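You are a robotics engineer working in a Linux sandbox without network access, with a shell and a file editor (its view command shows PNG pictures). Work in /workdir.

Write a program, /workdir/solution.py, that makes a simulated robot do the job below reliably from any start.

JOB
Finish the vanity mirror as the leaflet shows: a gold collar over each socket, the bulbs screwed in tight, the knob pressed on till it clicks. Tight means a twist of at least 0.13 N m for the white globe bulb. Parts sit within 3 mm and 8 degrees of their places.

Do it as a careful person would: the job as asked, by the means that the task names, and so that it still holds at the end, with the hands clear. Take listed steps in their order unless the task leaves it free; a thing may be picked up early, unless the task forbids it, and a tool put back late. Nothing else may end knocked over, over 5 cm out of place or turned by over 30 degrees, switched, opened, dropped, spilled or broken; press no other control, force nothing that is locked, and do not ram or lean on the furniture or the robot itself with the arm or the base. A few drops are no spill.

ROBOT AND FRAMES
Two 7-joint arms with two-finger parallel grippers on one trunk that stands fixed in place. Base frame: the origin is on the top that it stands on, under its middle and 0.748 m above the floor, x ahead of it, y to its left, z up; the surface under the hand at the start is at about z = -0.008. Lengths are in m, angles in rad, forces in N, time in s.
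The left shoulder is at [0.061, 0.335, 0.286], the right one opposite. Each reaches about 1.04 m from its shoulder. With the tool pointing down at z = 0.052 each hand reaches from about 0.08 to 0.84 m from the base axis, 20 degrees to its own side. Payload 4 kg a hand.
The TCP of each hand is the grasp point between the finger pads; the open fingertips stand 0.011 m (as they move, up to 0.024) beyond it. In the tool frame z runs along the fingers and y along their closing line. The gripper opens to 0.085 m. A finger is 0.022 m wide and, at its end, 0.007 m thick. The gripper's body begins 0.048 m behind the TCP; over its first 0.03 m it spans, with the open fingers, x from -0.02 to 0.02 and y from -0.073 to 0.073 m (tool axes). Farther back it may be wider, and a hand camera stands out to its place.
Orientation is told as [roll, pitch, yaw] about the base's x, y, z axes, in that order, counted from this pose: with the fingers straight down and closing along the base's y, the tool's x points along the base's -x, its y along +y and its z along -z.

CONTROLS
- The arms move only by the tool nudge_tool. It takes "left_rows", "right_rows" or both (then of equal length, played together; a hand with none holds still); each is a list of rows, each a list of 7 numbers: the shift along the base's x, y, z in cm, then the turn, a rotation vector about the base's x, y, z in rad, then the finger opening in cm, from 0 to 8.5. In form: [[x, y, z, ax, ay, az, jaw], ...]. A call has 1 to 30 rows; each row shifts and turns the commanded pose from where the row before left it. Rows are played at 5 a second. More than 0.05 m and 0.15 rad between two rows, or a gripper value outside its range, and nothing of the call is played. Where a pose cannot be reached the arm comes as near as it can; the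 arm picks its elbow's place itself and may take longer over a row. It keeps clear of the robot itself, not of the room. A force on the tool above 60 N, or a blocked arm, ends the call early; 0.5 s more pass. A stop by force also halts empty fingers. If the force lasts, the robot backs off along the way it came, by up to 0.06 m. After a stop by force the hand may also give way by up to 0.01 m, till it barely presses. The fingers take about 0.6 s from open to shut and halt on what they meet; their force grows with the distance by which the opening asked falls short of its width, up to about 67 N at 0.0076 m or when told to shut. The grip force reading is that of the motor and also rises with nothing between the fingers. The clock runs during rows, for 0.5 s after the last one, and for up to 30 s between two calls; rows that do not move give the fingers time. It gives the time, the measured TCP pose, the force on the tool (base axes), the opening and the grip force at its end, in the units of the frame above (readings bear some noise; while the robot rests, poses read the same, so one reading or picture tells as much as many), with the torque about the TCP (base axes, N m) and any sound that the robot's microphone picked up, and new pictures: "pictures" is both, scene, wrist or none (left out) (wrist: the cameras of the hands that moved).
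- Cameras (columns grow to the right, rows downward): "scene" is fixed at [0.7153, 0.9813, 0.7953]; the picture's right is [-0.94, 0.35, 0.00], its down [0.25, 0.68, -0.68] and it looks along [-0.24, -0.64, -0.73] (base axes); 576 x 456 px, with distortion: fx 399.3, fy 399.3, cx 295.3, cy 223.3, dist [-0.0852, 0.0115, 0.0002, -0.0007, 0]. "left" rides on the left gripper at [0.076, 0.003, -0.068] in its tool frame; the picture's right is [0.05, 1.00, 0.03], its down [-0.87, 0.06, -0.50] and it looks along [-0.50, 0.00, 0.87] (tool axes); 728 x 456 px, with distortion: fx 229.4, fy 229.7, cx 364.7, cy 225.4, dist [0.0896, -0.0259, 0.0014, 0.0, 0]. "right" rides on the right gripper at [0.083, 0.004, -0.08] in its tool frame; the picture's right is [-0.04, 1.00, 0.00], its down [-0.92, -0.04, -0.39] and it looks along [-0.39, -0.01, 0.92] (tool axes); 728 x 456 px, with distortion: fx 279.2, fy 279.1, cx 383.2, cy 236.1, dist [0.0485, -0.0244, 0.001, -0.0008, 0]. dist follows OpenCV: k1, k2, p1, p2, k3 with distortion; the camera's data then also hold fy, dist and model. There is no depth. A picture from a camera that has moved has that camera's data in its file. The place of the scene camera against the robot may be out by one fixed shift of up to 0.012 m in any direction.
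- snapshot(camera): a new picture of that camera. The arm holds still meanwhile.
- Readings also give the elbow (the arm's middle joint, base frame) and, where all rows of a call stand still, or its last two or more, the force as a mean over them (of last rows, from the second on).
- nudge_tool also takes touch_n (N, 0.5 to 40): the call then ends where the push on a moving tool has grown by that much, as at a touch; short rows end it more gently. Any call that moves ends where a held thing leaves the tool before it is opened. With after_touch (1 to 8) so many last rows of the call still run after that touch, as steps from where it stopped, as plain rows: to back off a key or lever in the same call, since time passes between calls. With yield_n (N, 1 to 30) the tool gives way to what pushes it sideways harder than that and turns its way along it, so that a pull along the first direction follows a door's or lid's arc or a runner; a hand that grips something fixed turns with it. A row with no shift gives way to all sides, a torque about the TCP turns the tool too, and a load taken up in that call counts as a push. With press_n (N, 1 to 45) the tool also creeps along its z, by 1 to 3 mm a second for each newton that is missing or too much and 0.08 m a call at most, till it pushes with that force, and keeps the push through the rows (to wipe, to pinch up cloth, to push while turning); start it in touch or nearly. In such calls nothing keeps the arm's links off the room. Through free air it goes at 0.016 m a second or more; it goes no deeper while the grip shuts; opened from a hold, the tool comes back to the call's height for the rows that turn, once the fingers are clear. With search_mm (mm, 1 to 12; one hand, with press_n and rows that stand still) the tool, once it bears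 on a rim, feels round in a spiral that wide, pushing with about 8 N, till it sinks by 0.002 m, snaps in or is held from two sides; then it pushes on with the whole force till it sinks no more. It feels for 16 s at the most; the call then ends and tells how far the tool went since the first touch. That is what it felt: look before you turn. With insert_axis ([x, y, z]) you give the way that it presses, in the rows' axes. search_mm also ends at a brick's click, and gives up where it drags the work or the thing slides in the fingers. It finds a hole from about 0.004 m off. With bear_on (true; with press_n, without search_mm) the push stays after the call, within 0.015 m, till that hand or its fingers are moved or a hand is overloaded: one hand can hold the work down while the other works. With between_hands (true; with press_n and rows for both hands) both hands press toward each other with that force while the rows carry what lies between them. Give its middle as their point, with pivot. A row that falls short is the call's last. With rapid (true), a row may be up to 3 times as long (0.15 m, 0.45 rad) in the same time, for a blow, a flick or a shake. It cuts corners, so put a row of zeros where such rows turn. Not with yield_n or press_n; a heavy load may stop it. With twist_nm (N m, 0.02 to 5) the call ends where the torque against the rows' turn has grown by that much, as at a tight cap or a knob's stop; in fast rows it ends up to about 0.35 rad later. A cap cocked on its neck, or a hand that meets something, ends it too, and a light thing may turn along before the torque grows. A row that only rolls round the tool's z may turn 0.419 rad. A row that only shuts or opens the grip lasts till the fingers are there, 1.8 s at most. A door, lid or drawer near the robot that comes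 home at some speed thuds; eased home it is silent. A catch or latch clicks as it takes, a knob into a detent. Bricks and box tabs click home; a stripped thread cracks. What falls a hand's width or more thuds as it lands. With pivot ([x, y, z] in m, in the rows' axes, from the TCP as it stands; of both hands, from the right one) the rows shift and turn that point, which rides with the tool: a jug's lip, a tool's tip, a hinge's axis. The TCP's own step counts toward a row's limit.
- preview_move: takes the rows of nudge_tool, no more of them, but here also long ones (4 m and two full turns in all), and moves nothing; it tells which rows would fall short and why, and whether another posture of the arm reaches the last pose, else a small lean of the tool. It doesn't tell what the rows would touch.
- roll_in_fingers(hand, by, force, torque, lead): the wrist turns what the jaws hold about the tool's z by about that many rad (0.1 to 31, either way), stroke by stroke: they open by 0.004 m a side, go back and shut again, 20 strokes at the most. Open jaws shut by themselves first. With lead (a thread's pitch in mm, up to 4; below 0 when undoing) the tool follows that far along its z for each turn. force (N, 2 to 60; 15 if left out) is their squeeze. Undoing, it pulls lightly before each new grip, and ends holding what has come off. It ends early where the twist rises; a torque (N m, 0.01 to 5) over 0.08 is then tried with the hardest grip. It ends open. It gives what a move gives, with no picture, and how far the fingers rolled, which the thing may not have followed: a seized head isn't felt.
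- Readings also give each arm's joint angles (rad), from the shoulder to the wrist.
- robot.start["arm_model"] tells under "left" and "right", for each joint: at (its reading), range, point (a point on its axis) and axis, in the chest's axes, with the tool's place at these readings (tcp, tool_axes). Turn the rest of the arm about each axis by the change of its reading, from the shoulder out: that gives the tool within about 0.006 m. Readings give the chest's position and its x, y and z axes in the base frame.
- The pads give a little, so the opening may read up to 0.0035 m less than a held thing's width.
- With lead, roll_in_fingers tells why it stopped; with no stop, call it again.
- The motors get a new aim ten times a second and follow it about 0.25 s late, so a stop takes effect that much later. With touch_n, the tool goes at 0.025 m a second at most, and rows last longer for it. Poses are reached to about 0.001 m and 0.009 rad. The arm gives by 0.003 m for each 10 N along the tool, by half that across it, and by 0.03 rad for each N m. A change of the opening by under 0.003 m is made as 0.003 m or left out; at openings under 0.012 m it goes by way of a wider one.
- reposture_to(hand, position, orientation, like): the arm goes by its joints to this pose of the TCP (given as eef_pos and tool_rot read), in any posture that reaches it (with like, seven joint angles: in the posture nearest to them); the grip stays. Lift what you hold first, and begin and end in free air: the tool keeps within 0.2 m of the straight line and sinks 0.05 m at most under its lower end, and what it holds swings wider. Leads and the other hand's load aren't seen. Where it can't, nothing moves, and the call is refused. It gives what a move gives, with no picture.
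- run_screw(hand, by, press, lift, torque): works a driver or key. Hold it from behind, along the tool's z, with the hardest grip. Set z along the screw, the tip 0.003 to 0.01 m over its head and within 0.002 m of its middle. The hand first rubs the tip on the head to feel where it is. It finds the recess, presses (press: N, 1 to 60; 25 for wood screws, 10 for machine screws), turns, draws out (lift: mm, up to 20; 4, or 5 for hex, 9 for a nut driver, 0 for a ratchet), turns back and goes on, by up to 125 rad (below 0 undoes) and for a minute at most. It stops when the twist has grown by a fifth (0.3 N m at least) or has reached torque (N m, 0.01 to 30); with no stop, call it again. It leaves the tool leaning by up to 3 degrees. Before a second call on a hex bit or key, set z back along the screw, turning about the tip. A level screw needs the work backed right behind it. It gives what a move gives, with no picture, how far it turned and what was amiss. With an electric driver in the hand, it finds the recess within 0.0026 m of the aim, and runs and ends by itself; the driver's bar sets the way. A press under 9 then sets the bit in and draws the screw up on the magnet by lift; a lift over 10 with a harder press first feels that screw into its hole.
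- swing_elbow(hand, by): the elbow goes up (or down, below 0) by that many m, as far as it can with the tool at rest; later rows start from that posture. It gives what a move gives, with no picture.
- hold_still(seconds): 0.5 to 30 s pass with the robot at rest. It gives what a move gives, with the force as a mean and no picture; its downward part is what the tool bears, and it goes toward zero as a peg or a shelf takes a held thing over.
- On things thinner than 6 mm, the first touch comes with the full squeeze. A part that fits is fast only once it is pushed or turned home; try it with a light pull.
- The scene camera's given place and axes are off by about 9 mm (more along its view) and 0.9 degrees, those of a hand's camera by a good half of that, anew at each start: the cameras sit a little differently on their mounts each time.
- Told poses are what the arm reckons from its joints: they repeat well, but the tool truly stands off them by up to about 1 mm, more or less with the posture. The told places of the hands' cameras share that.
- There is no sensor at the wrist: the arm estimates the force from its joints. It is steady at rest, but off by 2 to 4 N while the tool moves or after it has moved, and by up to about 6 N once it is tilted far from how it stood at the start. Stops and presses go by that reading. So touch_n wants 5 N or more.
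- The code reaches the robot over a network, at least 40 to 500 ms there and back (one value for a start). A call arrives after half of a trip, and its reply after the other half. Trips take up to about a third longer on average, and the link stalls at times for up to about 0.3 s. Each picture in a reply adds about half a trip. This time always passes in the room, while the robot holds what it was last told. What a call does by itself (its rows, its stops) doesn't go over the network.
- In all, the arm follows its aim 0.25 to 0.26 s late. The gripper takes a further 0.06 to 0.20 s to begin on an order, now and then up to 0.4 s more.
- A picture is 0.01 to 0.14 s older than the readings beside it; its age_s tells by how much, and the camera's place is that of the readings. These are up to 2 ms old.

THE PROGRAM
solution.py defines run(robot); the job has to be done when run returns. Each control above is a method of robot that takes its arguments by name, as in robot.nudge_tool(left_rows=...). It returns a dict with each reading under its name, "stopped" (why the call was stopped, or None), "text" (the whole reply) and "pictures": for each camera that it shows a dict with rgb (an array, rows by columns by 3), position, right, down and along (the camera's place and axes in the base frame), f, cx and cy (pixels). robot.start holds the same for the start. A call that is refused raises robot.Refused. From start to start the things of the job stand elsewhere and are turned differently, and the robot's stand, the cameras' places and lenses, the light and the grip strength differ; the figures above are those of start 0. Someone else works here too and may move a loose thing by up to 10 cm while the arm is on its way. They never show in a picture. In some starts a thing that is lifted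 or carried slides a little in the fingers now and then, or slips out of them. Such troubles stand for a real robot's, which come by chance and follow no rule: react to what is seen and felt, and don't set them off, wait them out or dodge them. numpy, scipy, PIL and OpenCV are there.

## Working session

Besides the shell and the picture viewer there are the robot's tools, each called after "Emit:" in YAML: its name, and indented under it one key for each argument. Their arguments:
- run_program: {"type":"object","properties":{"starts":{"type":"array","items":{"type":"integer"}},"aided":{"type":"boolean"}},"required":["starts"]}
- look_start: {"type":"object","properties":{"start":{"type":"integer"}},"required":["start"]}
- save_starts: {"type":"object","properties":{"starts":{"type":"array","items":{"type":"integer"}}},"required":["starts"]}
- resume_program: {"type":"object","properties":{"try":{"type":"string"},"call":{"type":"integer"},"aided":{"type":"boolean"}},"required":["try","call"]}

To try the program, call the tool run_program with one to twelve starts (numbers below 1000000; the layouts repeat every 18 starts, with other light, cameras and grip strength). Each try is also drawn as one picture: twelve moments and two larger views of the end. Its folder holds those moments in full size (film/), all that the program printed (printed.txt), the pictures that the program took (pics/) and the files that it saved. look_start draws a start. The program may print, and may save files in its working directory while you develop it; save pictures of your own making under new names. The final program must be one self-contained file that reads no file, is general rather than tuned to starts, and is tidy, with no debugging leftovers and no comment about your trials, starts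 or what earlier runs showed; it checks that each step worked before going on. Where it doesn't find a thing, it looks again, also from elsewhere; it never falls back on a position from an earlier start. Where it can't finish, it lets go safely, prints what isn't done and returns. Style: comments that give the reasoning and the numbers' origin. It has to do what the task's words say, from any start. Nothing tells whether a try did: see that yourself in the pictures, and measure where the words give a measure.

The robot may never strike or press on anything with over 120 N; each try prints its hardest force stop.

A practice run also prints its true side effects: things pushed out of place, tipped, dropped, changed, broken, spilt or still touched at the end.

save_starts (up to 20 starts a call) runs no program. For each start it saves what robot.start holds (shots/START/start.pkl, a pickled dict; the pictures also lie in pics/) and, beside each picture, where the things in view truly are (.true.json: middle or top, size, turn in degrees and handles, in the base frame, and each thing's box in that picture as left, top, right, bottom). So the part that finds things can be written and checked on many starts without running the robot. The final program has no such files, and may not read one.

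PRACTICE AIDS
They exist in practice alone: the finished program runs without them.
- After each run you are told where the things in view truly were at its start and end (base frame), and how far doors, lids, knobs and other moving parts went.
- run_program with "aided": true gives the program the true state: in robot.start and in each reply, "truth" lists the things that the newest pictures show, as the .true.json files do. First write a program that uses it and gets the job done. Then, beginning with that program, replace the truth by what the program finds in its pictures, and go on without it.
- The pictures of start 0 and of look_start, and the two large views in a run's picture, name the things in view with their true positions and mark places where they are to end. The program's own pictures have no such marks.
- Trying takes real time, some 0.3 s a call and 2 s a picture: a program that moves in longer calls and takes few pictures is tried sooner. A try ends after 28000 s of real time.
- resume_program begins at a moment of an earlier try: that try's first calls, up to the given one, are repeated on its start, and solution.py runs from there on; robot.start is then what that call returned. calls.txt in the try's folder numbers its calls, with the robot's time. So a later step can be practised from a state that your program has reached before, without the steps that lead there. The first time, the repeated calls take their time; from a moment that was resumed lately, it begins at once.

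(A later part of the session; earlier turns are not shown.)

View /workdir/v/a.png

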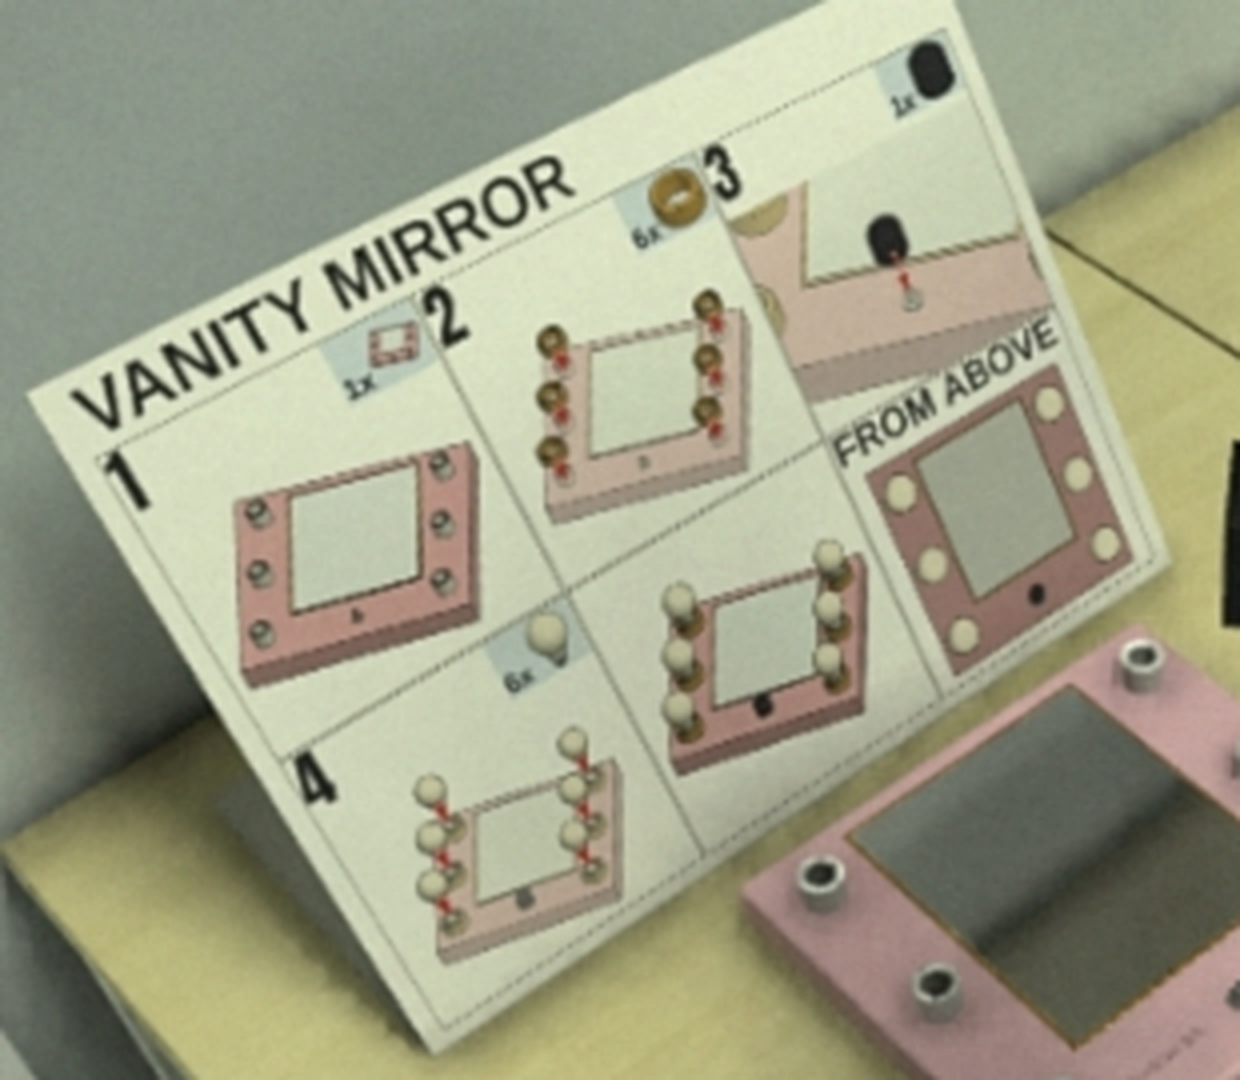

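View /workdir/v/b.png

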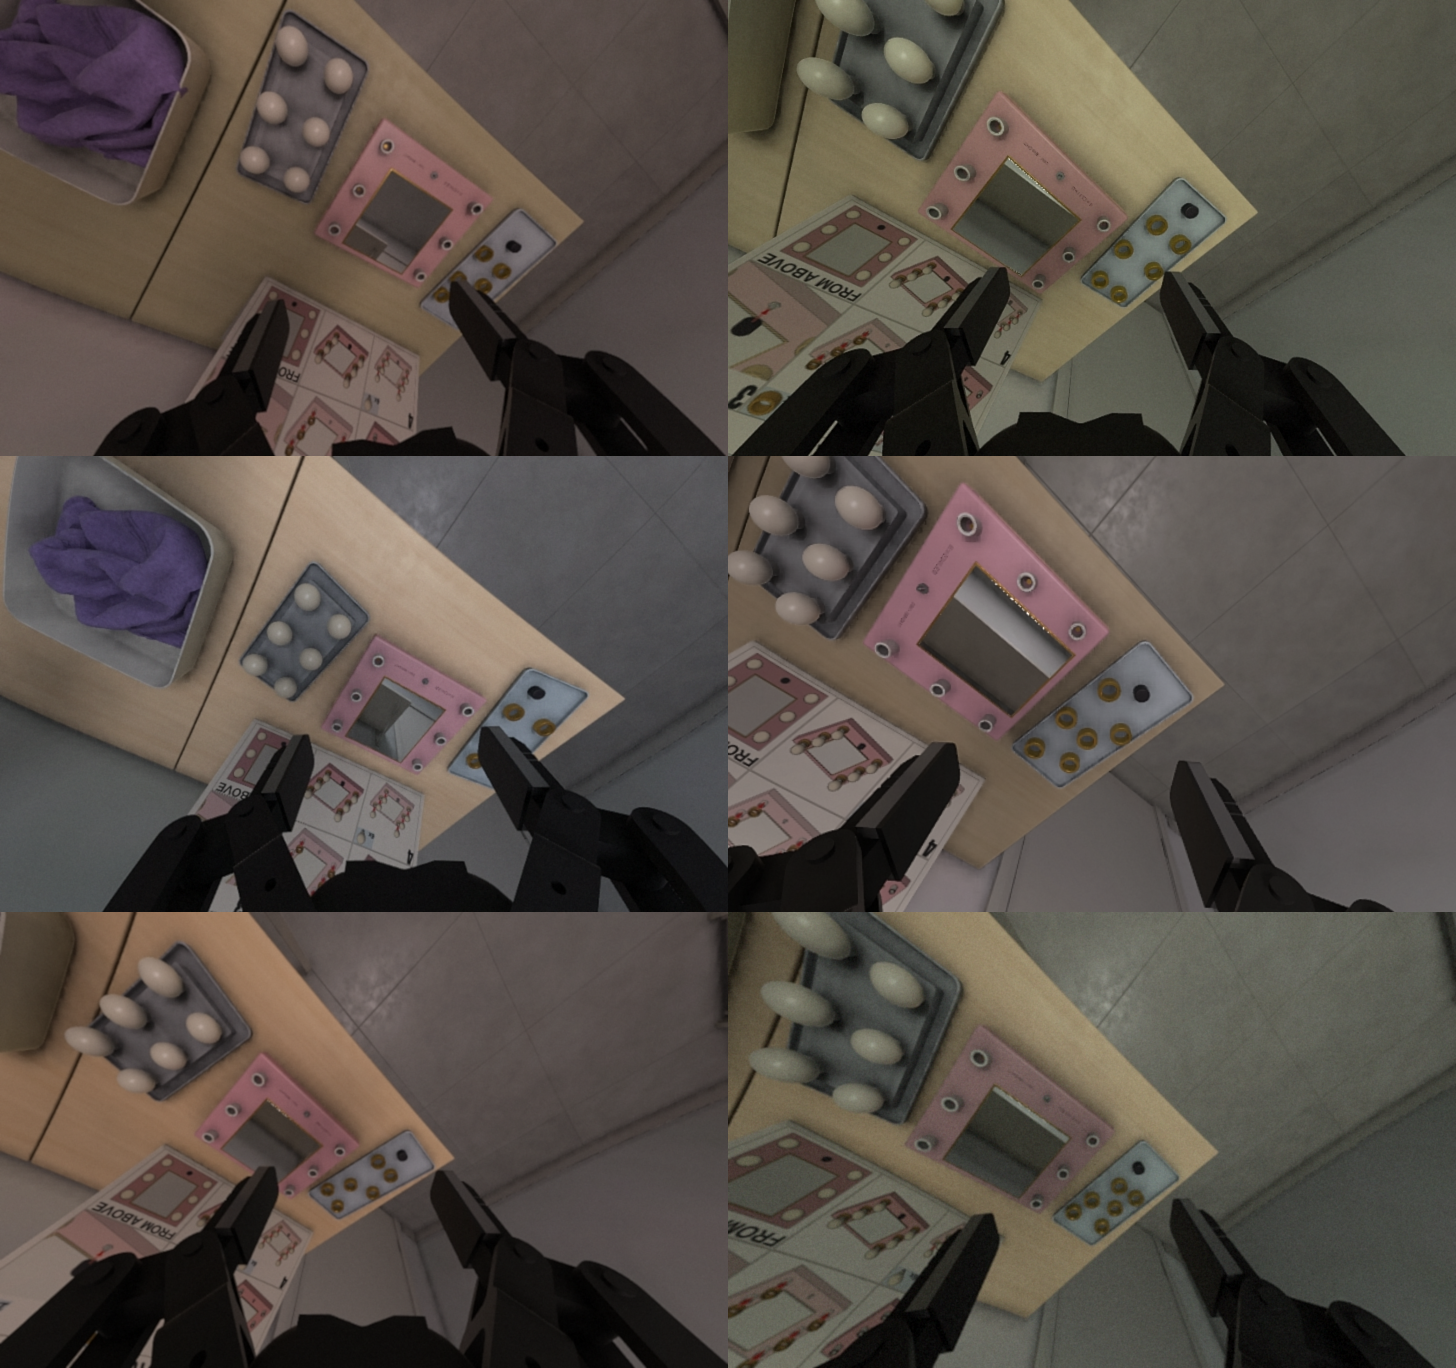

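```bash
cd /workdir; python3 -c "
import json,pickle,numpy as np
for i in range(18):
    s=pickle.load(open(f'shots/{i}/start.pkl','rb'))
    t=json.load(open(f'shots/{i}/pics/000_scene.true.json'))['things']
    p=s['pictures']['left']
    print(i,s['left_eef_pos'],s['right_eef_pos'],'cam',np.round(p['position']-s['left_eef_pos'],3),np.round(p['along'],2),p['f'],p['rgb'].shape,p['model'],np.round(p['dist'][:2],2))
    seen=set()
    o=''
    for x in t:
        if x['name'] in seen: continue
        seen.add(x['name'])
        if 'mirror' in x['name']: o+=f\"M{x.get('centre')} {x.get('size')} {x.get('yaw')} \"
        elif 'tray' in x['name']: o+=f\"{x['name'][:4]}{x.get('centre')} {x.get('yaw')} \"
        elif not any(k in x['name'] for k in ['collar','bulb','knob']): o+=str(x)
    print('    ',o, set(x.get('tilt') for x in t))
"
```

```text
0 [0.4352, 0.5056, 0.2746] [0.3648, -0.258, 0.2447] cam [-0.077  0.005  0.068] [ 0.5  -0.01 -0.87] 229.4 (456, 728, 3) radial [ 0.09 -0.03]
     M[0.544, 0.443, 0.015] [0.255, 0.236, 0.045] -136.0 grey[0.336, 0.285, 0.003] -144.0 blue[0.685, 0.616, -0.001] -134.0  {0}
1 [0.4274, 0.458, 0.3146] [0.364, -0.2576, 0.2441] cam [-0.08  -0.001  0.077] [ 0.36  0.07 -0.93] 221.1 (456, 728, 3) radial [ 0.05 -0.01]
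     M[0.489, 0.549, 0.012] [0.252, 0.233, 0.045] -126.0 grey[0.322, 0.384, 0.001] -121.0  {0}
2 [0.4854, 0.5756, 0.2562] [0.3745, 0.0414, 0.3048] cam [-0.077  0.001  0.076] [ 0.41  0.02 -0.91] 193.8 (456, 728, 3) radial [ 0.02 -0.  ]
     M[0.538, 0.468, 0.022] [0.263, 0.242, 0.046] -133.0 {'name': 'purple pyjama t-shirt', 'centre': [0.272, 0.079, 0.029], 'corners': [[0.213, 0.188, 0.034], [0.171, -0.001, 0.007], [0.328, -0.035, 0.015], [0.378, 0.117, 0.011]], 'top_z': 0.081, 'own_corners': [[0.306, -0.027, 0.005], [0.168, 0.05, 0.005], [0.219, 0.047, 0.018], [0.35, 0.057, 0.004]], 'lies_open': 0.22, 'neck': [0.223, 0.141, 0.004], 'box': [330, 92, 405, 146]}blue[0.617, 0.693, 0.005] -126.0  {0, None}
3 [0.4004, 0.4607, 0.3275] [0.376, 0.0197, 0.3] cam [-0.076 -0.003  0.082] [ 0.43 -0.07 -0.9 ] 233.5 (456, 728, 3) radial [ 0.08 -0.02]
     M[0.573, 0.483, 0.015] [0.243, 0.224, 0.043] -125.0 {'name': 'purple pyjama t-shirt', 'centre': [0.309, 0.092, 0.024], 'corners': [[0.251, 0.201, 0.03], [0.209, 0.013, 0.002], [0.365, -0.022, 0.01], [0.415, 0.127, 0.005]], 'top_z': 0.077, 'own_corners': [[0.344, -0.014, -0.001], [0.206, 0.064, 0.0], [0.257, 0.061, 0.013], [0.388, 0.07, -0.001]], 'lies_open': 0.21, 'neck': [0.262, 0.155, -0.001], 'box': [361, 115, 440, 168]}{'name': 'white laundry basket', 'centre': [0.298, 0.078, 0.026], 'size': [0.278, 0.24, 0.064], 'yaw': -39.0, 'tilt': 0, 'foot_top_z': [-0.006, 0.058], 'box': [334, 102, 473, 189]} {0, None}
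4 [0.4627, 0.6292, 0.3124] [0.3758, 0.0007, 0.2176] cam [-0.077  0.006  0.075] [ 0.41 -0.02 -0.91] 259.8 (456, 728, 3) radial [ 0.03 -0.02]
     M[0.494, 0.484, 0.015] [0.27, 0.249, 0.048] -40.0 {'name': 'purple pyjama t-shirt', 'centre': [0.268, 0.061, 0.021], 'corners': [[0.211, 0.171, 0.028], [0.167, -0.016, -0.001], [0.322, -0.054, 0.007], [0.377, 0.097, 0.004]], 'top_z': 0.074, 'own_corners': [[0.3, -0.045, -0.003], [0.164, 0.035, -0.003], [0.215, 0.031, 0.01], [0.347, 0.037, -0.004]], 'lies_open': 0.22, 'neck': [0.222, 0.125, -0.004], 'box': [344, 118, 367, 163]}{'name': 'white laundry basket', 'centre': [0.256, 0.047, 0.019], 'size': [0.264, 0.236, 0.056], 'yaw': -40.0, 'tilt': 0, 'foot_top_z': [-0.009, 0.047], 'box': [294, 114, 387, 175]} {0, None}
5 [0.4617, 0.6002, 0.2995] [0.364, -0.2579, 0.244] cam [-0.077 -0.001  0.077] [ 0.46  0.01 -0.89] 190.7 (456, 728, 3) radial [0.02 0.01]
     M[0.596, 0.449, 0.014] [0.256, 0.236, 0.045] -136.0 blue[0.715, 0.651, -0.003] -141.0 {'name': 'purple pyjama t-shirt', 'centre': [0.3, 0.081, 0.021], 'corners': [[0.253, 0.195, 0.028], [0.192, 0.013, -0.001], [0.344, -0.038, 0.008], [0.409, 0.105, 0.002]], 'top_z': 0.074, 'own_corners': [[0.323, -0.028, -0.003], [0.194, 0.064, -0.003], [0.244, 0.056, 0.01], [0.376, 0.05, -0.004]], 'lies_open': 0.21, 'neck': [0.259, 0.148, -0.003], 'box': [305, 167, 356, 201]} {0, None}
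6 [0.4481, 0.5425, 0.3016] [0.3755, 0.024, 0.2701] cam [-0.082  0.006  0.078] [ 0.39  0.06 -0.92] 205.1 (456, 728, 3) radial [0.05 0.01]
     M[0.52, 0.417, 0.016] [0.266, 0.245, 0.047] -132.0 {'name': 'purple pyjama t-shirt', 'centre': [0.258, 0.045, 0.023], 'corners': [[0.208, 0.158, 0.029], [0.151, -0.025, 0.001], [0.304, -0.073, 0.009], [0.366, 0.071, 0.004]], 'top_z': 0.076, 'own_corners': [[0.283, -0.063, -0.002], [0.152, 0.026, -0.002], [0.203, 0.019, 0.012], [0.334, 0.017, -0.002]], 'lies_open': 0.21, 'neck': [0.215, 0.112, -0.002], 'box': [345, 319, 516, 463]}{'name': 'white laundry basket', 'centre': [0.245, 0.032, 0.022], 'size': [0.281, 0.241, 0.057], 'yaw': -43.0, 'tilt': 0, 'foot_top_z': [-0.007, 0.05], 'box': [319, 282, 569, 463]} {0, None}
7 [0.4116, 0.5769, 0.2932] [0.3762, 0.0206, 0.2859] cam [-0.084  0.008  0.076] [ 0.37  0.01 -0.93] 179.5 (456, 728, 3) radial [ 0.04 -0.  ]
     M[0.547, 0.488, 0.012] [0.244, 0.226, 0.043] -124.0 {'name': 'purple pyjama t-shirt', 'centre': [0.297, 0.066, 0.021], 'corners': [[0.237, 0.174, 0.028], [0.199, -0.014, -0.002], [0.355, -0.047, 0.007], [0.405, 0.106, 0.004]], 'top_z': 0.074, 'own_corners': [[0.333, -0.039, -0.004], [0.194, 0.037, -0.004], [0.245, 0.035, 0.009], [0.376, 0.045, -0.004]], 'lies_open': 0.22, 'neck': [0.249, 0.128, -0.004], 'box': [280, 114, 351, 165]}{'name': 'white laundry basket', 'centre': [0.286, 0.052, 0.023], 'size': [0.274, 0.237, 0.064], 'yaw': -38.0, 'tilt': 0, 'foot_top_z': [-0.01, 0.055], 'box': [264, 107, 363, 175]} {0, None}
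8 [0.4393, 0.6114, 0.2887] [0.3736, -0.3351, 0.2441] cam [-0.083 -0.005  0.078] [ 0.39 -0.05 -0.92] 259.8 (456, 728, 3) radial [ 0.07 -0.03]
     M[0.562, 0.433, 0.018] [0.266, 0.245, 0.047] -136.0 blue[0.654, 0.655, 0.001] -130.0 grey[0.354, 0.329, 0.006] -135.0  {0}
9 [0.3534, 0.5181, 0.343] [0.3763, 0.0138, 0.3043] cam [-0.081  0.004  0.081] [ 0.44 -0.01 -0.9 ] 177.2 (456, 728, 3) radial [ 0.02 -0.  ]
     M[0.572, 0.443, 0.023] [0.276, 0.255, 0.049] 143.0 {'name': 'purple pyjama t-shirt', 'centre': [0.297, 0.067, 0.029], 'corners': [[0.238, 0.176, 0.036], [0.197, -0.011, 0.007], [0.352, -0.047, 0.015], [0.405, 0.105, 0.012]], 'top_z': 0.082, 'own_corners': [[0.331, -0.039, 0.005], [0.194, 0.04, 0.005], [0.244, 0.036, 0.018], [0.376, 0.044, 0.004]], 'lies_open': 0.22, 'neck': [0.25, 0.13, 0.004], 'box': [295, 115, 365, 172]}{'name': 'white laundry basket', 'centre': [0.286, 0.053, 0.03], 'size': [0.273, 0.236, 0.062], 'yaw': -39.0, 'tilt': 0, 'foot_top_z': [-0.001, 0.061], 'box': [273, 102, 383, 186]} {0, None}
10 [0.4171, 0.4779, 0.3327] [0.3641, -0.2582, 0.244] cam [-0.074  0.007  0.075] [ 0.47  0.07 -0.88] 195.1 (456, 728, 3) radial [ 0.01 -0.  ]
     M[0.49, 0.477, 0.014] [0.266, 0.245, 0.047] -123.0 {'name': 'purple pyjama t-shirt', 'centre': [0.256, 0.069, 0.021], 'corners': [[0.199, 0.179, 0.029], [0.149, 0.004, -0.001], [0.307, -0.047, 0.007], [0.364, 0.102, 0.003]], 'top_z': 0.074, 'own_corners': [[0.286, -0.038, -0.004], [0.151, 0.045, -0.004], [0.202, 0.04, 0.009], [0.334, 0.044, -0.004]], 'lies_open': 0.21, 'neck': [0.21, 0.133, -0.004], 'box': [276, 129, 314, 175]}{'name': 'white laundry basket', 'centre': [0.244, 0.055, 0.02], 'size': [0.28, 0.232, 0.058], 'yaw': -41.0, 'tilt': 0, 'foot_top_z': [-0.009, 0.049], 'box': [255, 118, 351, 195]} {0, None}
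11 [0.4424, 0.6092, 0.3119] [0.3636, -0.2572, 0.2439] cam [-0.082 -0.004  0.075] [ 0.4  -0.06 -0.91] 258.6 (456, 728, 3) radial [ 0.07 -0.03]
     M[0.554, 0.426, 0.02] [0.241, 0.222, 0.043] -132.0 blue[0.595, 0.673, 0.006] -122.0 {'name': 'purple pyjama t-shirt', 'centre': [0.253, 0.083, 0.029], 'corners': [[0.196, 0.193, 0.037], [0.147, 0.018, 0.007], [0.306, -0.032, 0.015], [0.361, 0.117, 0.012]], 'top_z': 0.083, 'own_corners': [[0.284, -0.024, 0.005], [0.149, 0.058, 0.005], [0.2, 0.053, 0.018], [0.331, 0.058, 0.004]], 'lies_open': 0.21, 'neck': [0.208, 0.147, 0.004], 'box': [404, 60, 484, 137]} {0, None}
12 [0.3911, 0.49, 0.3358] [0.3762, 0.0209, 0.3413] cam [-0.083  0.002  0.081] [ 0.44  0.06 -0.9 ] 219.2 (456, 728, 3) radial [ 0.03 -0.01]
     M[0.457, 0.527, 0.018] [0.246, 0.227, 0.044] -124.0 {'name': 'purple pyjama t-shirt', 'centre': [0.253, 0.07, 0.026], 'corners': [[0.201, 0.181, 0.032], [0.149, -0.004, 0.004], [0.303, -0.047, 0.013], [0.362, 0.099, 0.007]], 'top_z': 0.079, 'own_corners': [[0.282, -0.038, 0.002], [0.149, 0.047, 0.002], [0.199, 0.041, 0.015], [0.331, 0.043, 0.001]], 'lies_open': 0.21, 'neck': [0.209, 0.134, 0.002], 'box': [350, 99, 428, 156]}{'name': 'white laundry basket', 'centre': [0.241, 0.056, 0.025], 'size': [0.274, 0.243, 0.058], 'yaw': -42.0, 'tilt': 0, 'foot_top_z': [-0.004, 0.054], 'box': [324, 87, 461, 174]} {0, None}
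13 [0.4367, 0.5238, 0.2934] [0.3753, 0.028, 0.3151] cam [-0.08  -0.004  0.078] [ 0.47 -0.03 -0.88] 203.1 (456, 728, 3) radial [ 0.06 -0.  ]
     M[0.527, 0.448, 0.019] [0.253, 0.234, 0.045] -125.0 {'name': 'purple pyjama t-shirt', 'centre': [0.274, 0.068, 0.026], 'corners': [[0.219, 0.178, 0.032], [0.171, -0.009, 0.004], [0.327, -0.048, 0.013], [0.381, 0.103, 0.008]], 'top_z': 0.079, 'own_corners': [[0.305, -0.039, 0.002], [0.169, 0.042, 0.002], [0.22, 0.038, 0.015], [0.352, 0.044, 0.001]], 'lies_open': 0.22, 'neck': [0.227, 0.131, 0.002], 'box': [302, 381, 484, 466]}{'name': 'white laundry basket', 'centre': [0.262, 0.054, 0.024], 'size': [0.28, 0.254, 0.055], 'yaw': -40.0, 'tilt': 0, 'foot_top_z': [-0.003, 0.052], 'box': [278, 350, 523, 466]} {0, None}
14 [0.3636, 0.4827, 0.3278] [0.364, -0.2573, 0.2441] cam [-0.078  0.002  0.082] [ 0.42 -0.03 -0.91] 216.9 (456, 728, 3) radial [ 0.03 -0.01]
     M[0.558, 0.442, 0.014] [0.249, 0.229, 0.044] -131.0 grey[0.405, 0.255, 0.003] -124.0 {'name': 'purple pyjama t-shirt', 'centre': [0.256, 0.069, 0.022], 'corners': [[0.204, 0.181, 0.029], [0.152, -0.004, 0.0], [0.305, -0.048, 0.009], [0.364, 0.098, 0.003]], 'top_z': 0.075, 'own_corners': [[0.284, -0.038, -0.002], [0.151, 0.047, -0.002], [0.202, 0.041, 0.011], [0.333, 0.042, -0.003]], 'lies_open': 0.21, 'neck': [0.212, 0.134, -0.002], 'box': [302, 127, 368, 166]} {0, None}
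15 [0.4267, 0.5422, 0.3493] [0.3635, -0.2579, 0.2441] cam [-0.084  0.005  0.08 ] [ 0.5  -0.04 -0.87] 253.2 (456, 728, 3) radial [ 0.04 -0.02]
     M[0.53, 0.463, 0.018] [0.263, 0.243, 0.047] -131.0 {'name': 'purple pyjama t-shirt', 'centre': [0.264, 0.088, 0.025], 'corners': [[0.209, 0.198, 0.031], [0.162, 0.011, 0.003], [0.318, -0.028, 0.011], [0.372, 0.123, 0.007]], 'top_z': 0.078, 'own_corners': [[0.296, -0.019, 0.001], [0.16, 0.062, 0.001], [0.211, 0.057, 0.014], [0.342, 0.063, 0.0]], 'lies_open': 0.22, 'neck': [0.218, 0.151, 0.001], 'box': [368, 57, 469, 143]}grey[0.33, 0.321, 0.006] -138.0  {0, None}
16 [0.4024, 0.4268, 0.3451] [0.3744, 0.0362, 0.311] cam [-0.077 -0.003  0.076] [ 0.37 -0.01 -0.93] 213.8 (456, 728, 3) radial [ 0.05 -0.  ]
     M[0.552, 0.439, 0.014] [0.246, 0.227, 0.043] -136.0 {'name': 'purple pyjama t-shirt', 'centre': [0.288, 0.064, 0.022], 'corners': [[0.236, 0.175, 0.028], [0.184, -0.011, 0.0], [0.339, -0.053, 0.009], [0.396, 0.096, 0.005]], 'top_z': 0.075, 'own_corners': [[0.317, -0.044, -0.002], [0.183, 0.04, -0.002], [0.234, 0.034, 0.011], [0.366, 0.037, -0.002]], 'lies_open': 0.22, 'neck': [0.243, 0.128, -0.002], 'box': [277, 101, 344, 153]}{'name': 'white laundry basket', 'centre': [0.276, 0.049, 0.023], 'size': [0.25, 0.266, 0.06], 'yaw': -41.0, 'tilt': 0, 'foot_top_z': [-0.007, 0.053], 'box': [259, 90, 356, 167]} {0, None}
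17 [0.4592, 0.5441, 0.3082] [0.3739, -0.3351, 0.2446] cam [-0.076  0.003  0.08 ] [ 0.43  0.02 -0.9 ] 239.0 (456, 728, 3) radial [ 0.03 -0.01]
     M[0.535, 0.457, 0.013] [0.244, 0.225, 0.043] -126.0 grey[0.38, 0.312, 0.001] -123.0 blue[0.686, 0.618, -0.003] -126.0  {0}
```

Emit:
look_start:
  start: 6

```text
time_s: 0.0
left_eef_pos: [0.4481, 0.5425, 0.3016]
left_tool_rot: [0.0, 0.0, -0.002]
left_force: [0.0, 0.0, 0.0]
left_ft_torque: [0.0, 0.0, 0.0]
left_gripper_width: 0.0851
left_gripper_force: 0.1
left_joint angles: [-0.164, 0.346, 0.485, 1.487, -0.162, 1.349, -2.48]
left_elbow: [0.2021, 0.36, 0.681]
right_eef_pos: [0.3755, 0.024, 0.2701]
right_tool_rot: [0.0, 0.0, 0.0]
right_force: [0.0, 0.0, 0.0]
right_ft_torque: [0.0, 0.0, 0.0]
right_gripper_width: 0.0851
right_gripper_force: 0.0
right_joint angles: [-1.618, -0.853, -1.599, 1.41, 2.285, -1.655, -0.093]
right_elbow: [0.0628, -0.0089, 0.5579]
chest position: [0.0001, -0.0002, 0.2859]
chest axes: [[1.0, -0.0003, 0.0], [0.0003, 1.0, 0.0], [0.0, 0.0, 1.0]]
pictures: runs/002_start6/pics/000_scene.png, runs/002_start6/pics/000_right.png, runs/002_start6/pics/000_left.png
```

View /workdir/runs/002_start6/pics/000_scene.png

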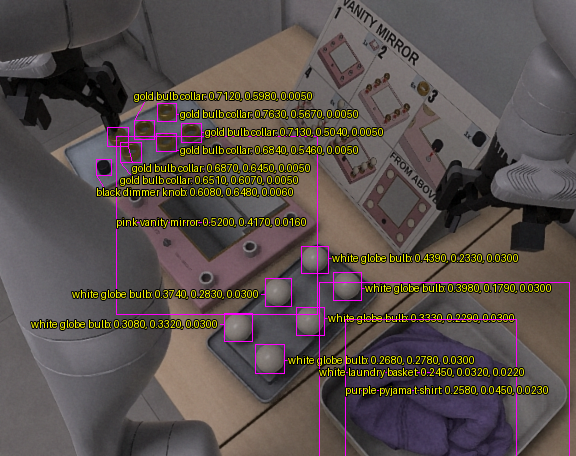

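```bash
mkdir -p /workdir/dev; cd /workdir; cat > dev/base.py <<'EOF'
import numpy as np, pickle, time
from scipy.spatial.transform import Rotation as Rot
np.set_printoptions(precision=4, suppress=True, linewidth=200)
R0=np.diag([-1.,1,-1])
def toolR(rpy): return Rot.from_euler('xyz',rpy).as_matrix()@R0
class A:
    def __init__(s,robot):
        s.r=robot; s.last=robot.start; s.log=[]; s.jaw=min(8.5,s.last['left_gripper_width']*100); s.truth={}
        s.note(s.last,'start')
    def note(s,rep,tag=''):
        s.last=rep
        s.log.append((tag,rep))
        return rep
    @property
    def p(s): return np.array(s.last['left_eef_pos'])
    @property
    def R(s): return toolR(s.last['left_tool_rot'])
    def show(s,tag=''):
        l=s.last
        print(tag,'t',l['time_s'],'p',l['left_eef_pos'],'r',l['left_tool_rot'],'F',l['left_force'],'T',l['left_ft_torque'],'w',l['left_gripper_width'],'g',l['left_gripper_force'],'stop',l['stopped'],{k:v for k,v in l.items() if not k.startswith(('left_','right_','chest')) and k not in('text','pictures','truth','time_s','stopped','arm_model')})
    def rows(s,rows,tag='',**k):
        return s.note(s.r.nudge_tool(left_rows=[[float(v) for v in r] for r in rows],**k),tag)
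    def go(s,p,rpy=None,jaw=None,step=0.04,tag='',settle=0,**k):
        if jaw is not None: s.jaw=jaw
        d=np.array(p)-s.p
        w=np.zeros(3)
        if rpy is not None:
            w=Rot.from_matrix(toolR(rpy)@s.R.T).as_rotvec()
        n=max(1,int(np.ceil(max(np.linalg.norm(d)/step,np.linalg.norm(w)/0.14))))
        return s.rows([[*(d/n*100),*(w/n),s.jaw]]*n+[[0]*6+[s.jaw]]*settle,tag,**k)
    def grip(s,jaw,n=2,**k):
        s.jaw=jaw
        return s.rows([[0]*6+[jaw]]*n,'grip',**k)
    def save(s):
        pickle.dump(s.log,open('log.pkl','wb'))
def things(rep,name): return [t for t in rep['truth'] if t['name']==name]
EOF
cat > dev/e1.py <<'EOF'
def run(robot):
    a=A(robot)
    try:
        st=robot.start
        print([t['name'] for t in st['truth']])
        m=things(st,'pink vanity mirror')[0]; print(m)
        c=np.array(m['centre'])
        yaw=-0.75
        r=a.go([c[0]-0.02,c[1]+0.02,0.22],[0,0,yaw],pictures='both',settle=1); print(r['text'])
        r=robot.snapshot(camera='left'); print(r.keys(), r['text']); a.log.append(('snap',r))
        a.go([c[0]-0.02,c[1]+0.02,0.13],[0,0,yaw],pictures='wrist'); a.show()
        th=np.radians(m['yaw']); ex=np.array([np.cos(th),np.sin(th),0]); ey=np.array([-np.sin(th),np.cos(th),0])
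        q=c-0.085*ey
        a.go([q[0],q[1],0.06],[0,0,yaw],pictures='wrist'); a.show()
        a.go([q[0]+0.03,q[1]-0.03,0.05],[0,0,yaw],pictures='wrist'); a.show()
        a.go([q[0],q[1],0.06],[0,0,yaw-1.57],pictures='wrist'); a.show()
        a.go([q[0],q[1],0.06],[0,0,yaw-3.14],pictures='both'); a.show(); print(a.last['left_joint angles'])
        q=c-0.075*ey+0.1*ex
        a.go([q[0],q[1],0.08],[0,0,yaw-1.57],pictures='wrist'); a.show()
        a.go([q[0],q[1],0.06],[0,0,yaw-1.57],pictures='wrist'); a.show()
        a.go([q[0],q[1],0.12],[0,0,yaw])
        b=things(st,'white globe bulb')[0]['centre']
        a.go([b[0],b[1],0.12],[0,0,yaw],pictures='wrist'); a.show()
        k=things(st,'black dimmer knob')[0]['centre']
        a.go([k[0],k[1],0.12],[0,0,yaw],pictures='wrist'); a.show()
        a.go([k[0],k[1],0.04],[0,0,yaw],pictures='wrist',jaw=4.5); a.show()
        k=things(st,'gold bulb collar')[2]['centre']
        a.go([k[0],k[1],0.05],[0,0,yaw],pictures='both',jaw=5); a.show(); print(a.last['left_joint angles'])
        a.go([k[0],k[1],0.15],[0,0,yaw],pictures='wrist',jaw=0); a.show()
    finally:
        a.save()
EOF
cat dev/base.py dev/e1.py > solution.py
```

```text
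(no output)
```

Emit:
run_program:
  starts: [0]
  aided: true

```text
start 0: the program ran to its end; ended at 30 s after 15 calls; force stops 0; side effects: none; picture: runs/003_start0/film.png
truly, at the start (base frame, m): pink vanity mirror middle [0.544, 0.443, 0.015], turned -136.0 degrees; gold bulb collar middle [0.658, 0.675, 0.004], turned -64.0 degrees; gold bulb collar middle [0.724, 0.599, 0.004], turned 96.0 degrees; gold bulb collar middle [0.757, 0.564, 0.004], turned -8.0 degrees; gold bulb collar middle [0.642, 0.622, 0.004], turned 139.0 degrees; gold bulb collar middle [0.675, 0.584, 0.004], turned 72.0 degrees; gold bulb collar middle [0.716, 0.529, 0.004], turned -154.0 degrees; white globe bulb middle [0.316, 0.368, 0.028], turned 157.0 degrees; white globe bulb middle [0.362, 0.304, 0.028], turned 79.0 degrees; white globe bulb middle [0.409, 0.241, 0.028], turned 38.0 degrees; white globe bulb middle [0.264, 0.329, 0.028], turned -88.0 degrees; white globe bulb middle [0.31, 0.266, 0.028], turned 144.0 degrees; white globe bulb middle [0.356, 0.202, 0.028], turned -105.0 degrees; black dimmer knob middle [0.601, 0.666, 0.004], turned 90.0 degrees; grey bulb tray middle [0.336, 0.285, 0.003], turned -144.0 degrees; blue collar tray middle [0.685, 0.616, -0.001], turned -134.0 degrees
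truly, at the end (base frame, m): pink vanity mirror middle [0.544, 0.443, 0.015], turned -136.0 degrees; gold bulb collar middle [0.658, 0.675, 0.004], turned -64.0 degrees; gold bulb collar middle [0.724, 0.599, 0.004], turned 96.0 degrees; gold bulb collar middle [0.757, 0.564, 0.004], turned -8.0 degrees; gold bulb collar middle [0.642, 0.622, 0.004], turned 139.0 degrees; gold bulb collar middle [0.675, 0.584, 0.004], turned 72.0 degrees; gold bulb collar middle [0.716, 0.529, 0.004], turned -154.0 degrees; white globe bulb middle [0.316, 0.368, 0.028], turned 157.0 degrees; white globe bulb middle [0.362, 0.304, 0.028], turned 79.0 degrees; white globe bulb middle [0.409, 0.241, 0.028], turned 38.0 degrees; white globe bulb middle [0.264, 0.329, 0.028], turned -88.0 degrees; white globe bulb middle [0.31, 0.266, 0.028], turned 144.0 degrees; white globe bulb middle [0.356, 0.202, 0.028], turned -105.0 degrees; black dimmer knob middle [0.601, 0.666, 0.004], turned 90.0 degrees; blue collar tray middle [0.685, 0.616, -0.001], turned -134.0 degrees; vanity mirror leaflet middle [0.719, 0.17, 0.126], turned -132.0 degrees
] T [0.01, -0.12, -0.05] w 0.0851 g 0.1 stop None {"left joints allow a turn about the tool's z of": [6.109, -1.92]}
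 t 4.9 p [0.4856, 0.5039, 0.0607] r [-0.005, -0.002, -0.75] F [0.9, 1.7, -0.5] T [-0.31, 0.05, 0.05] w 0.0851 g 0.0 stop None {"left joints allow a turn about the tool's z of": [5.934, -2.094]}
 t 5.9 p [0.5153, 0.4746, 0.0496] r [0.005, 0.003, -0.75] F [0.5, 0.3, 0.0] T [-0.26, 0.25, -0.15] w 0.0851 g 0.1 stop None {"left joints allow a turn about the tool's z of": [6.109, -1.92]}
 t 8.9 p [0.4855, 0.504, 0.061] r [-0.004, 0.0, -2.325] F [0.9, 0.6, 0.0] T [-0.23, 0.14, -0.18] w 0.0851 g 0.0 stop None {"left joints allow a turn about the tool's z of": [4.363, -3.665]}
 t 11.9 p [0.4848, 0.5044, 0.0592] r [0.0, -0.002, 2.395] F [1.0, 2.4, -0.2] T [-0.64, 0.13, -0.01] w 0.0851 g 0.1 stop None {"left joints allow a turn about the tool's z of": [2.793, -5.061]}
[-0.668, 0.728, -0.426, 1.78, 0.429, 0.728, 0.761]
 t 14.9 p [0.4202, 0.4274, 0.0797] r [0.005, 0.003, -2.313] F [0.8, 0.0, -0.2] T [0.01, 0.12, -0.04] w 0.0851 g 0.0 stop None {"left joints allow a turn about the tool's z of": [4.712, -3.665]}
 t 15.8 p [0.4197, 0.4279, 0.0603] r [-0.003, -0.002, -2.323] F [0.9, -1.4, -0.6] T [0.13, 0.16, -0.03] w 0.0851 g 0.1 stop None {"left joints allow a turn about the tool's z of": [4.712, -3.665]}
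 t 20.0 p [0.3154, 0.368, 0.1207] r [0.004, -0.004, -0.754] F [1.1, -0.8, 0.4] T [0.09, 0.08, -0.03] w 0.0851 g 0.1 stop None {"left joints allow a turn about the tool's z of": [6.283, -2.618]}
 t 23.6 p [0.6031, 0.6663, 0.1207] r [-0.005, 0.003, -0.747] F [0.6, -0.3, 0.1] T [-0.16, 0.06, -0.11] w 0.0851 g 0.0 stop None {"left joints allow a turn about the tool's z of": [5.236, -1.571]}
 t 24.9 p [0.5999, 0.6659, 0.0387] r [-0.002, 0.002, -0.747] F [0.3, -0.1, -0.8] T [-0.13, 0.08, -0.25] w 0.0452 g 0.0 stop None {"left joints allow a turn about the tool's z of": [5.411, -1.745]}
 t 28.0 p [0.7557, 0.5628, 0.0505] r [0.007, -0.003, -0.749] F [1.0, 0.2, 0.4] T [-0.04, 0.05, 0.03] w 0.0503 g 0.0 stop None {"left joints allow a turn about the tool's z of": [0.0, 0.0]}
[-0.314, 1.447, 0.522, 0.037, -0.52, 1.655, -2.059]
 t 30.3 p [0.7549, 0.564, 0.0495] r [0.005, -0.004, -0.749] F [1.0, -0.4, -0.1] T [0.03, 0.03, -0.02] w 0.0 g 53.0 stop None {'left hand out of reach, approached as far as the arm can': 'row 1 (row 1: joint 4 at its end (1 is at the shoulder); short by 0.033 m and 0.017 rad)', "left joints allow a turn about the tool's z of": [5.061, -1.047]}
```

```bash
cd /workdir/runs/003_start0; ls . pics film; head -60 printed.txt | cut -c1-400; cat calls.txt | cut -c1-200
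```

```text
.:
calls.txt
film
film.png
log.pkl
pics
printed.txt
solution.py

film:
00_0s.png
01_2s.png
02_2s.png
03_9s.png
04_12s.png
05_12s.png
06_19s.png
07_19s.png
08_25s.png
09_28s.png
10_28s.png
11_30s.png

pics:
000_left.json
000_left.png
000_right.json
000_right.png
000_scene.json
000_scene.png
001_left.json
001_left.png
001_scene.json
001_scene.png
002_left.json
002_left.png
003_left.json
003_left.png
004_left.json
004_left.png
005_left.json
005_left.png
006_left.json
006_left.png
008_left.json
008_left.png
008_scene.json
008_scene.png
009_left.json
009_left.png
010_left.json
010_left.png
013_left.json
013_left.png
014_left.json
014_left.png
015_left.json
015_left.png
017_left.json
017_left.png
017_scene.json
017_scene.png
018_left.json
018_left.png
['pink vanity mirror', 'gold bulb collar', 'gold bulb collar', 'gold bulb collar', 'gold bulb collar', 'gold bulb collar', 'gold bulb collar', 'white globe bulb', 'white globe bulb', 'white globe bulb', 'white globe bulb', 'white globe bulb', 'white globe bulb', 'black dimmer knob', 'grey bulb tray', 'blue collar tray']
{'name': 'pink vanity mirror', 'centre': [0.544, 0.443, 0.015], 'size': [0.255, 0.236, 0.045], 'yaw': -136.0, 'tilt': 0, 'foot_top_z': [-0.008, 0.038]}
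time_s: 2.0
left_eef_pos: [0.524, 0.4626, 0.2201]
left_tool_rot: [-0.002, -0.002, -0.75]
left_force: [0.5, 1.2, 0.2]
left_ft_torque: [-0.31, -0.08, -0.09]
left_gripper_width: 0.0851
left_gripper_force: 0.1
left_joint angles: [0.051, 0.511, 0.522, 1.524, -0.269, 1.18, -1.873]
left_elbow: [0.269, 0.326, 0.6511]
right_eef_pos: [0.3648, -0.258, 0.2446]
right_tool_rot: [0.0, -0.003, 0.002]
right_force: [0.0, 0.0, 0.1]
right_ft_torque: [-0.01, 0.03, -0.01]
right_gripper_width: 0.0851
right_gripper_force: 0.1
right_joint angles: [-1.803, -0.552, -1.454, 1.958, -0.571, 1.299, -2.602]
right_elbow: [0.1009, -0.108, 0.641]
left joints allow a turn about the tool's z of: [6.109, -1.92]
chest position: [0.0001, -0.0001, 0.2858]
chest axes: [[1.0, 0.0, 0.0], [0.0, 1.0, 0.0], [0.0, 0.0, 1.0]]
dict_keys(['stopped', 'text', 'taken', 'truth', 'pictures']) taken
 t 3.5 p [0.5233, 0.4633, 0.1296] r [0.002, 0.004, -0.749] F [-0.3, -1.5, 0.4] T [0.01, -0.12, -0.05] w 0.0851 g 0.1 stop None {"left joints allow a turn about the tool's z of": [6.109, -1.92]}
 t 4.9 p [0.4856, 0.5039, 0.0607] r [-0.005, -0.002, -0.75] F [0.9, 1.7, -0.5] T [-0.31, 0.05, 0.05] w 0.0851 g 0.0 stop None {"left joints allow a turn about the tool's z of": [5.934, -2.094]}
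 t 5.9 p [0.5153, 0.4746, 0.0496] r [0.005, 0.003, -0.75] F [0.5, 0.3, 0.0] T [-0.26, 0.25, -0.15] w 0.0851 g 0.1 stop None {"left joints allow a turn about the tool's z of": [6.109, -1.92]}
 t 8.9 p [0.4855, 0.504, 0.061] r [-0.004, 0.0, -2.325] F [0.9, 0.6, 0.0] T [-0.23, 0.14, -0.18] w 0.0851 g 0.0 stop None {"left joints allow a turn about the tool's z of": [4.363, -3.665]}
 t 11.9 p [0.4848, 0.5044, 0.0592] r [0.0, -0.002, 2.395] F [1.0, 2.4, -0.2] T [-0.64, 0.13, -0.01] w 0.0851 g 0.1 stop None {"left joints allow a turn about the tool's z of": [2.793, -5.061]}
[-0.668, 0.728, -0.426, 1.78, 0.429, 0.728, 0.761]
 t 14.9 p [0.4202, 0.4274, 0.0797] r [0.005, 0.003, -2.313] F [0.8, 0.0, -0.2] T [0.01, 0.12, -0.04] w 0.0851 g 0.0 stop None {"left joints allow a turn about the tool's z of": [4.712, -3.665]}
 t 15.8 p [0.4197, 0.4279, 0.0603] r [-0.003, -0.002, -2.323] F [0.9, -1.4, -0.6] T [0.13, 0.16, -0.03] w 0.0851 g 0.1 stop None {"left joints allow a turn about the tool's z of": [4.712, -3.665]}
 t 20.0 p [0.3154, 0.368, 0.1207] r [0.004, -0.004, -0.754] F [1.1, -0.8, 0.4] T [0.09, 0.08, -0.03] w 0.0851 g 0.1 stop None {"left joints allow a turn about the tool's z of": [6.283, -2.618]}
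 t 23.6 p [0.6031, 0.6663, 0.1207] r [-0.005, 0.003, -0.747] F [0.6, -0.3, 0.1] T [-0.16, 0.06, -0.11] w 0.0851 g 0.0 stop None {"left joints allow a turn about the tool's z of": [5.236, -1.571]}
 t 24.9 p [0.5999, 0.6659, 0.0387] r [-0.002, 0.002, -0.747] F [0.3, -0.1, -0.8] T [-0.13, 0.08, -0.25] w 0.0452 g 0.0 stop None {"left joints allow a turn about the tool's z of": [5.411, -1.745]}
 t 28.0 p [0.7557, 0.5628, 0.0505] r [0.007, -0.003, -0.749] F [1.0, 0.2, 0.4] T [-0.04, 0.05, 0.03] w 0.0503 g 0.0 stop None {"left joints allow a turn about the tool's z of": [0.0, 0.0]}
[-0.314, 1.447, 0.522, 0.037, -0.52, 1.655, -2.059]
 t 30.3 p [0.7549, 0.564, 0.0495] r [0.005, -0.004, -0.749] F [1.0, -0.4, -0.1] T [0.03, 0.03, -0.02] w 0.0 g 53.0 stop None {'left hand out of reach, approached as far as the arm can': 'row 1 (row 1: joint 4 at its end (1 is at the shoulder); short by 0.033 m and 0.017 rad)', "left joints allow a turn about the tool's z of": [5.061, -1.047]}
1 2.0 s nudge_tool
2 2.2 s snapshot
3 3.5 s nudge_tool
4 4.9 s nudge_tool
5 5.9 s nudge_tool
6 8.9 s nudge_tool
7 11.9 s nudge_tool
8 14.9 s nudge_tool
9 15.8 s nudge_tool
10 18.8 s nudge_tool
11 20.0 s nudge_tool
12 23.6 s nudge_tool
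13 24.9 s nudge_tool
14 28.0 s nudge_tool
15 30.3 s nudge_tool
```

View /workdir/runs/003_start0/film.png

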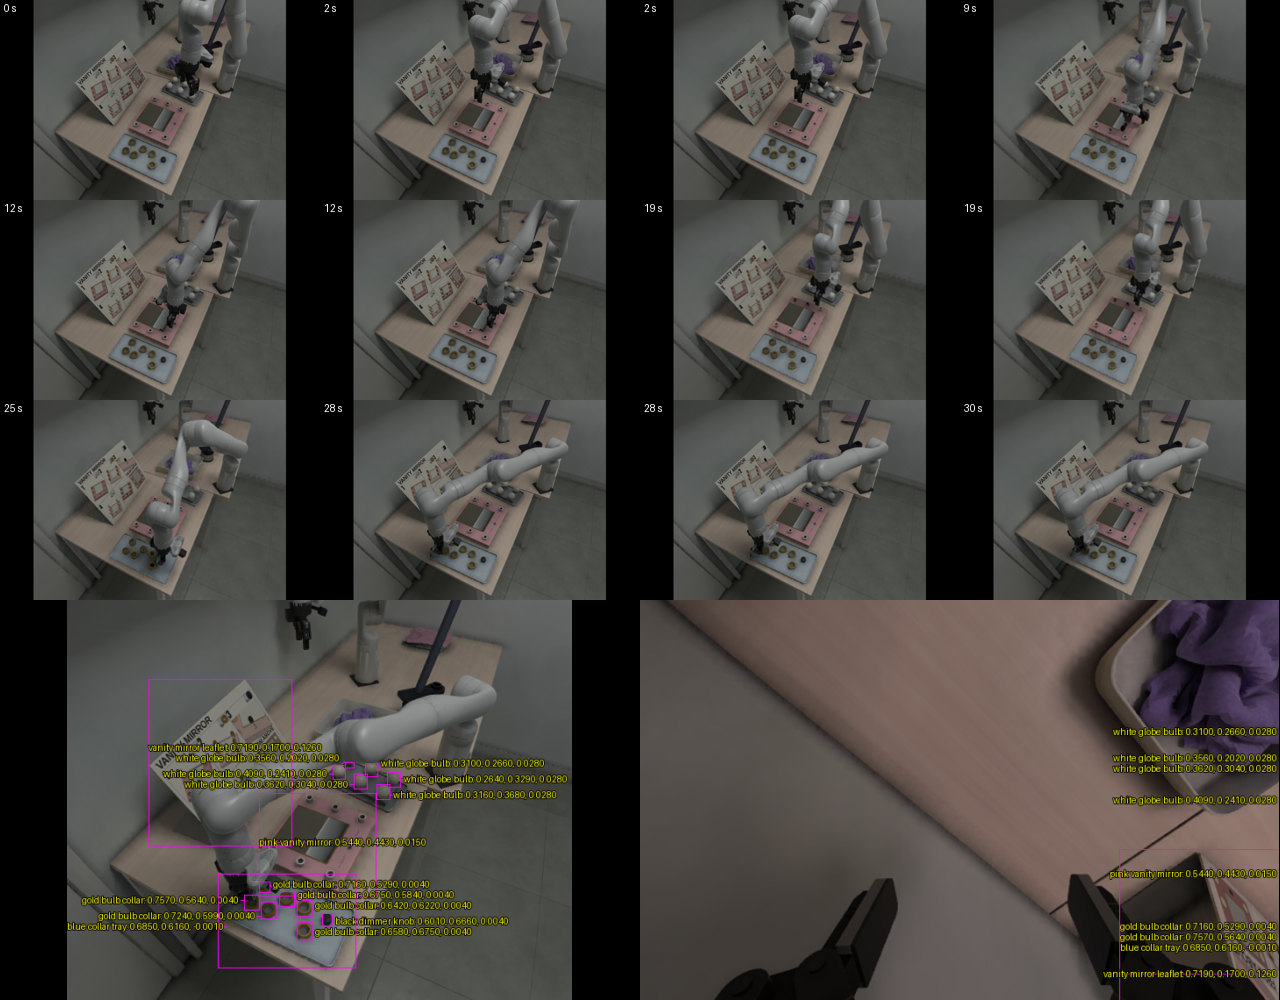

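```bash
cd /workdir; cat > dev/mont.py <<'EOF'
import sys
from PIL import Image, ImageDraw
import numpy as np
def mont(ims,cols,out,gain=1.0,labels=None):
    ims=[Image.fromarray(i) if isinstance(i,np.ndarray) else i for i in ims]
    w=max(i.width for i in ims);h=max(i.height for i in ims)
    W=Image.new('RGB',(w*cols,h*((len(ims)+cols-1)//cols)))
    for k,i in enumerate(ims):
        i=i.convert('RGB').point(lambda v:min(255,int(v*gain)))
        if labels: ImageDraw.Draw(i).text((3,3),str(labels[k]),fill=(255,255,0))
        W.paste(i,(w*(k%cols),h*(k//cols)))
    W.save(out)
if __name__=='__main__':
    mont([Image.open(f) for f in sys.argv[4:]],int(sys.argv[2]),sys.argv[1],float(sys.argv[3]),[f.split('/')[-1] for f in sys.argv[4:]])
EOF
P=runs/003_start0/pics; python3 dev/mont.py v/a.png 2 1.7 $P/00{1,3,4,5,6,8}_left.png;  python3 dev/mont.py v/b.png 2 1.7 $P/0{09,10,13,15,17,18}_left.png
```

```text
(no output)
```

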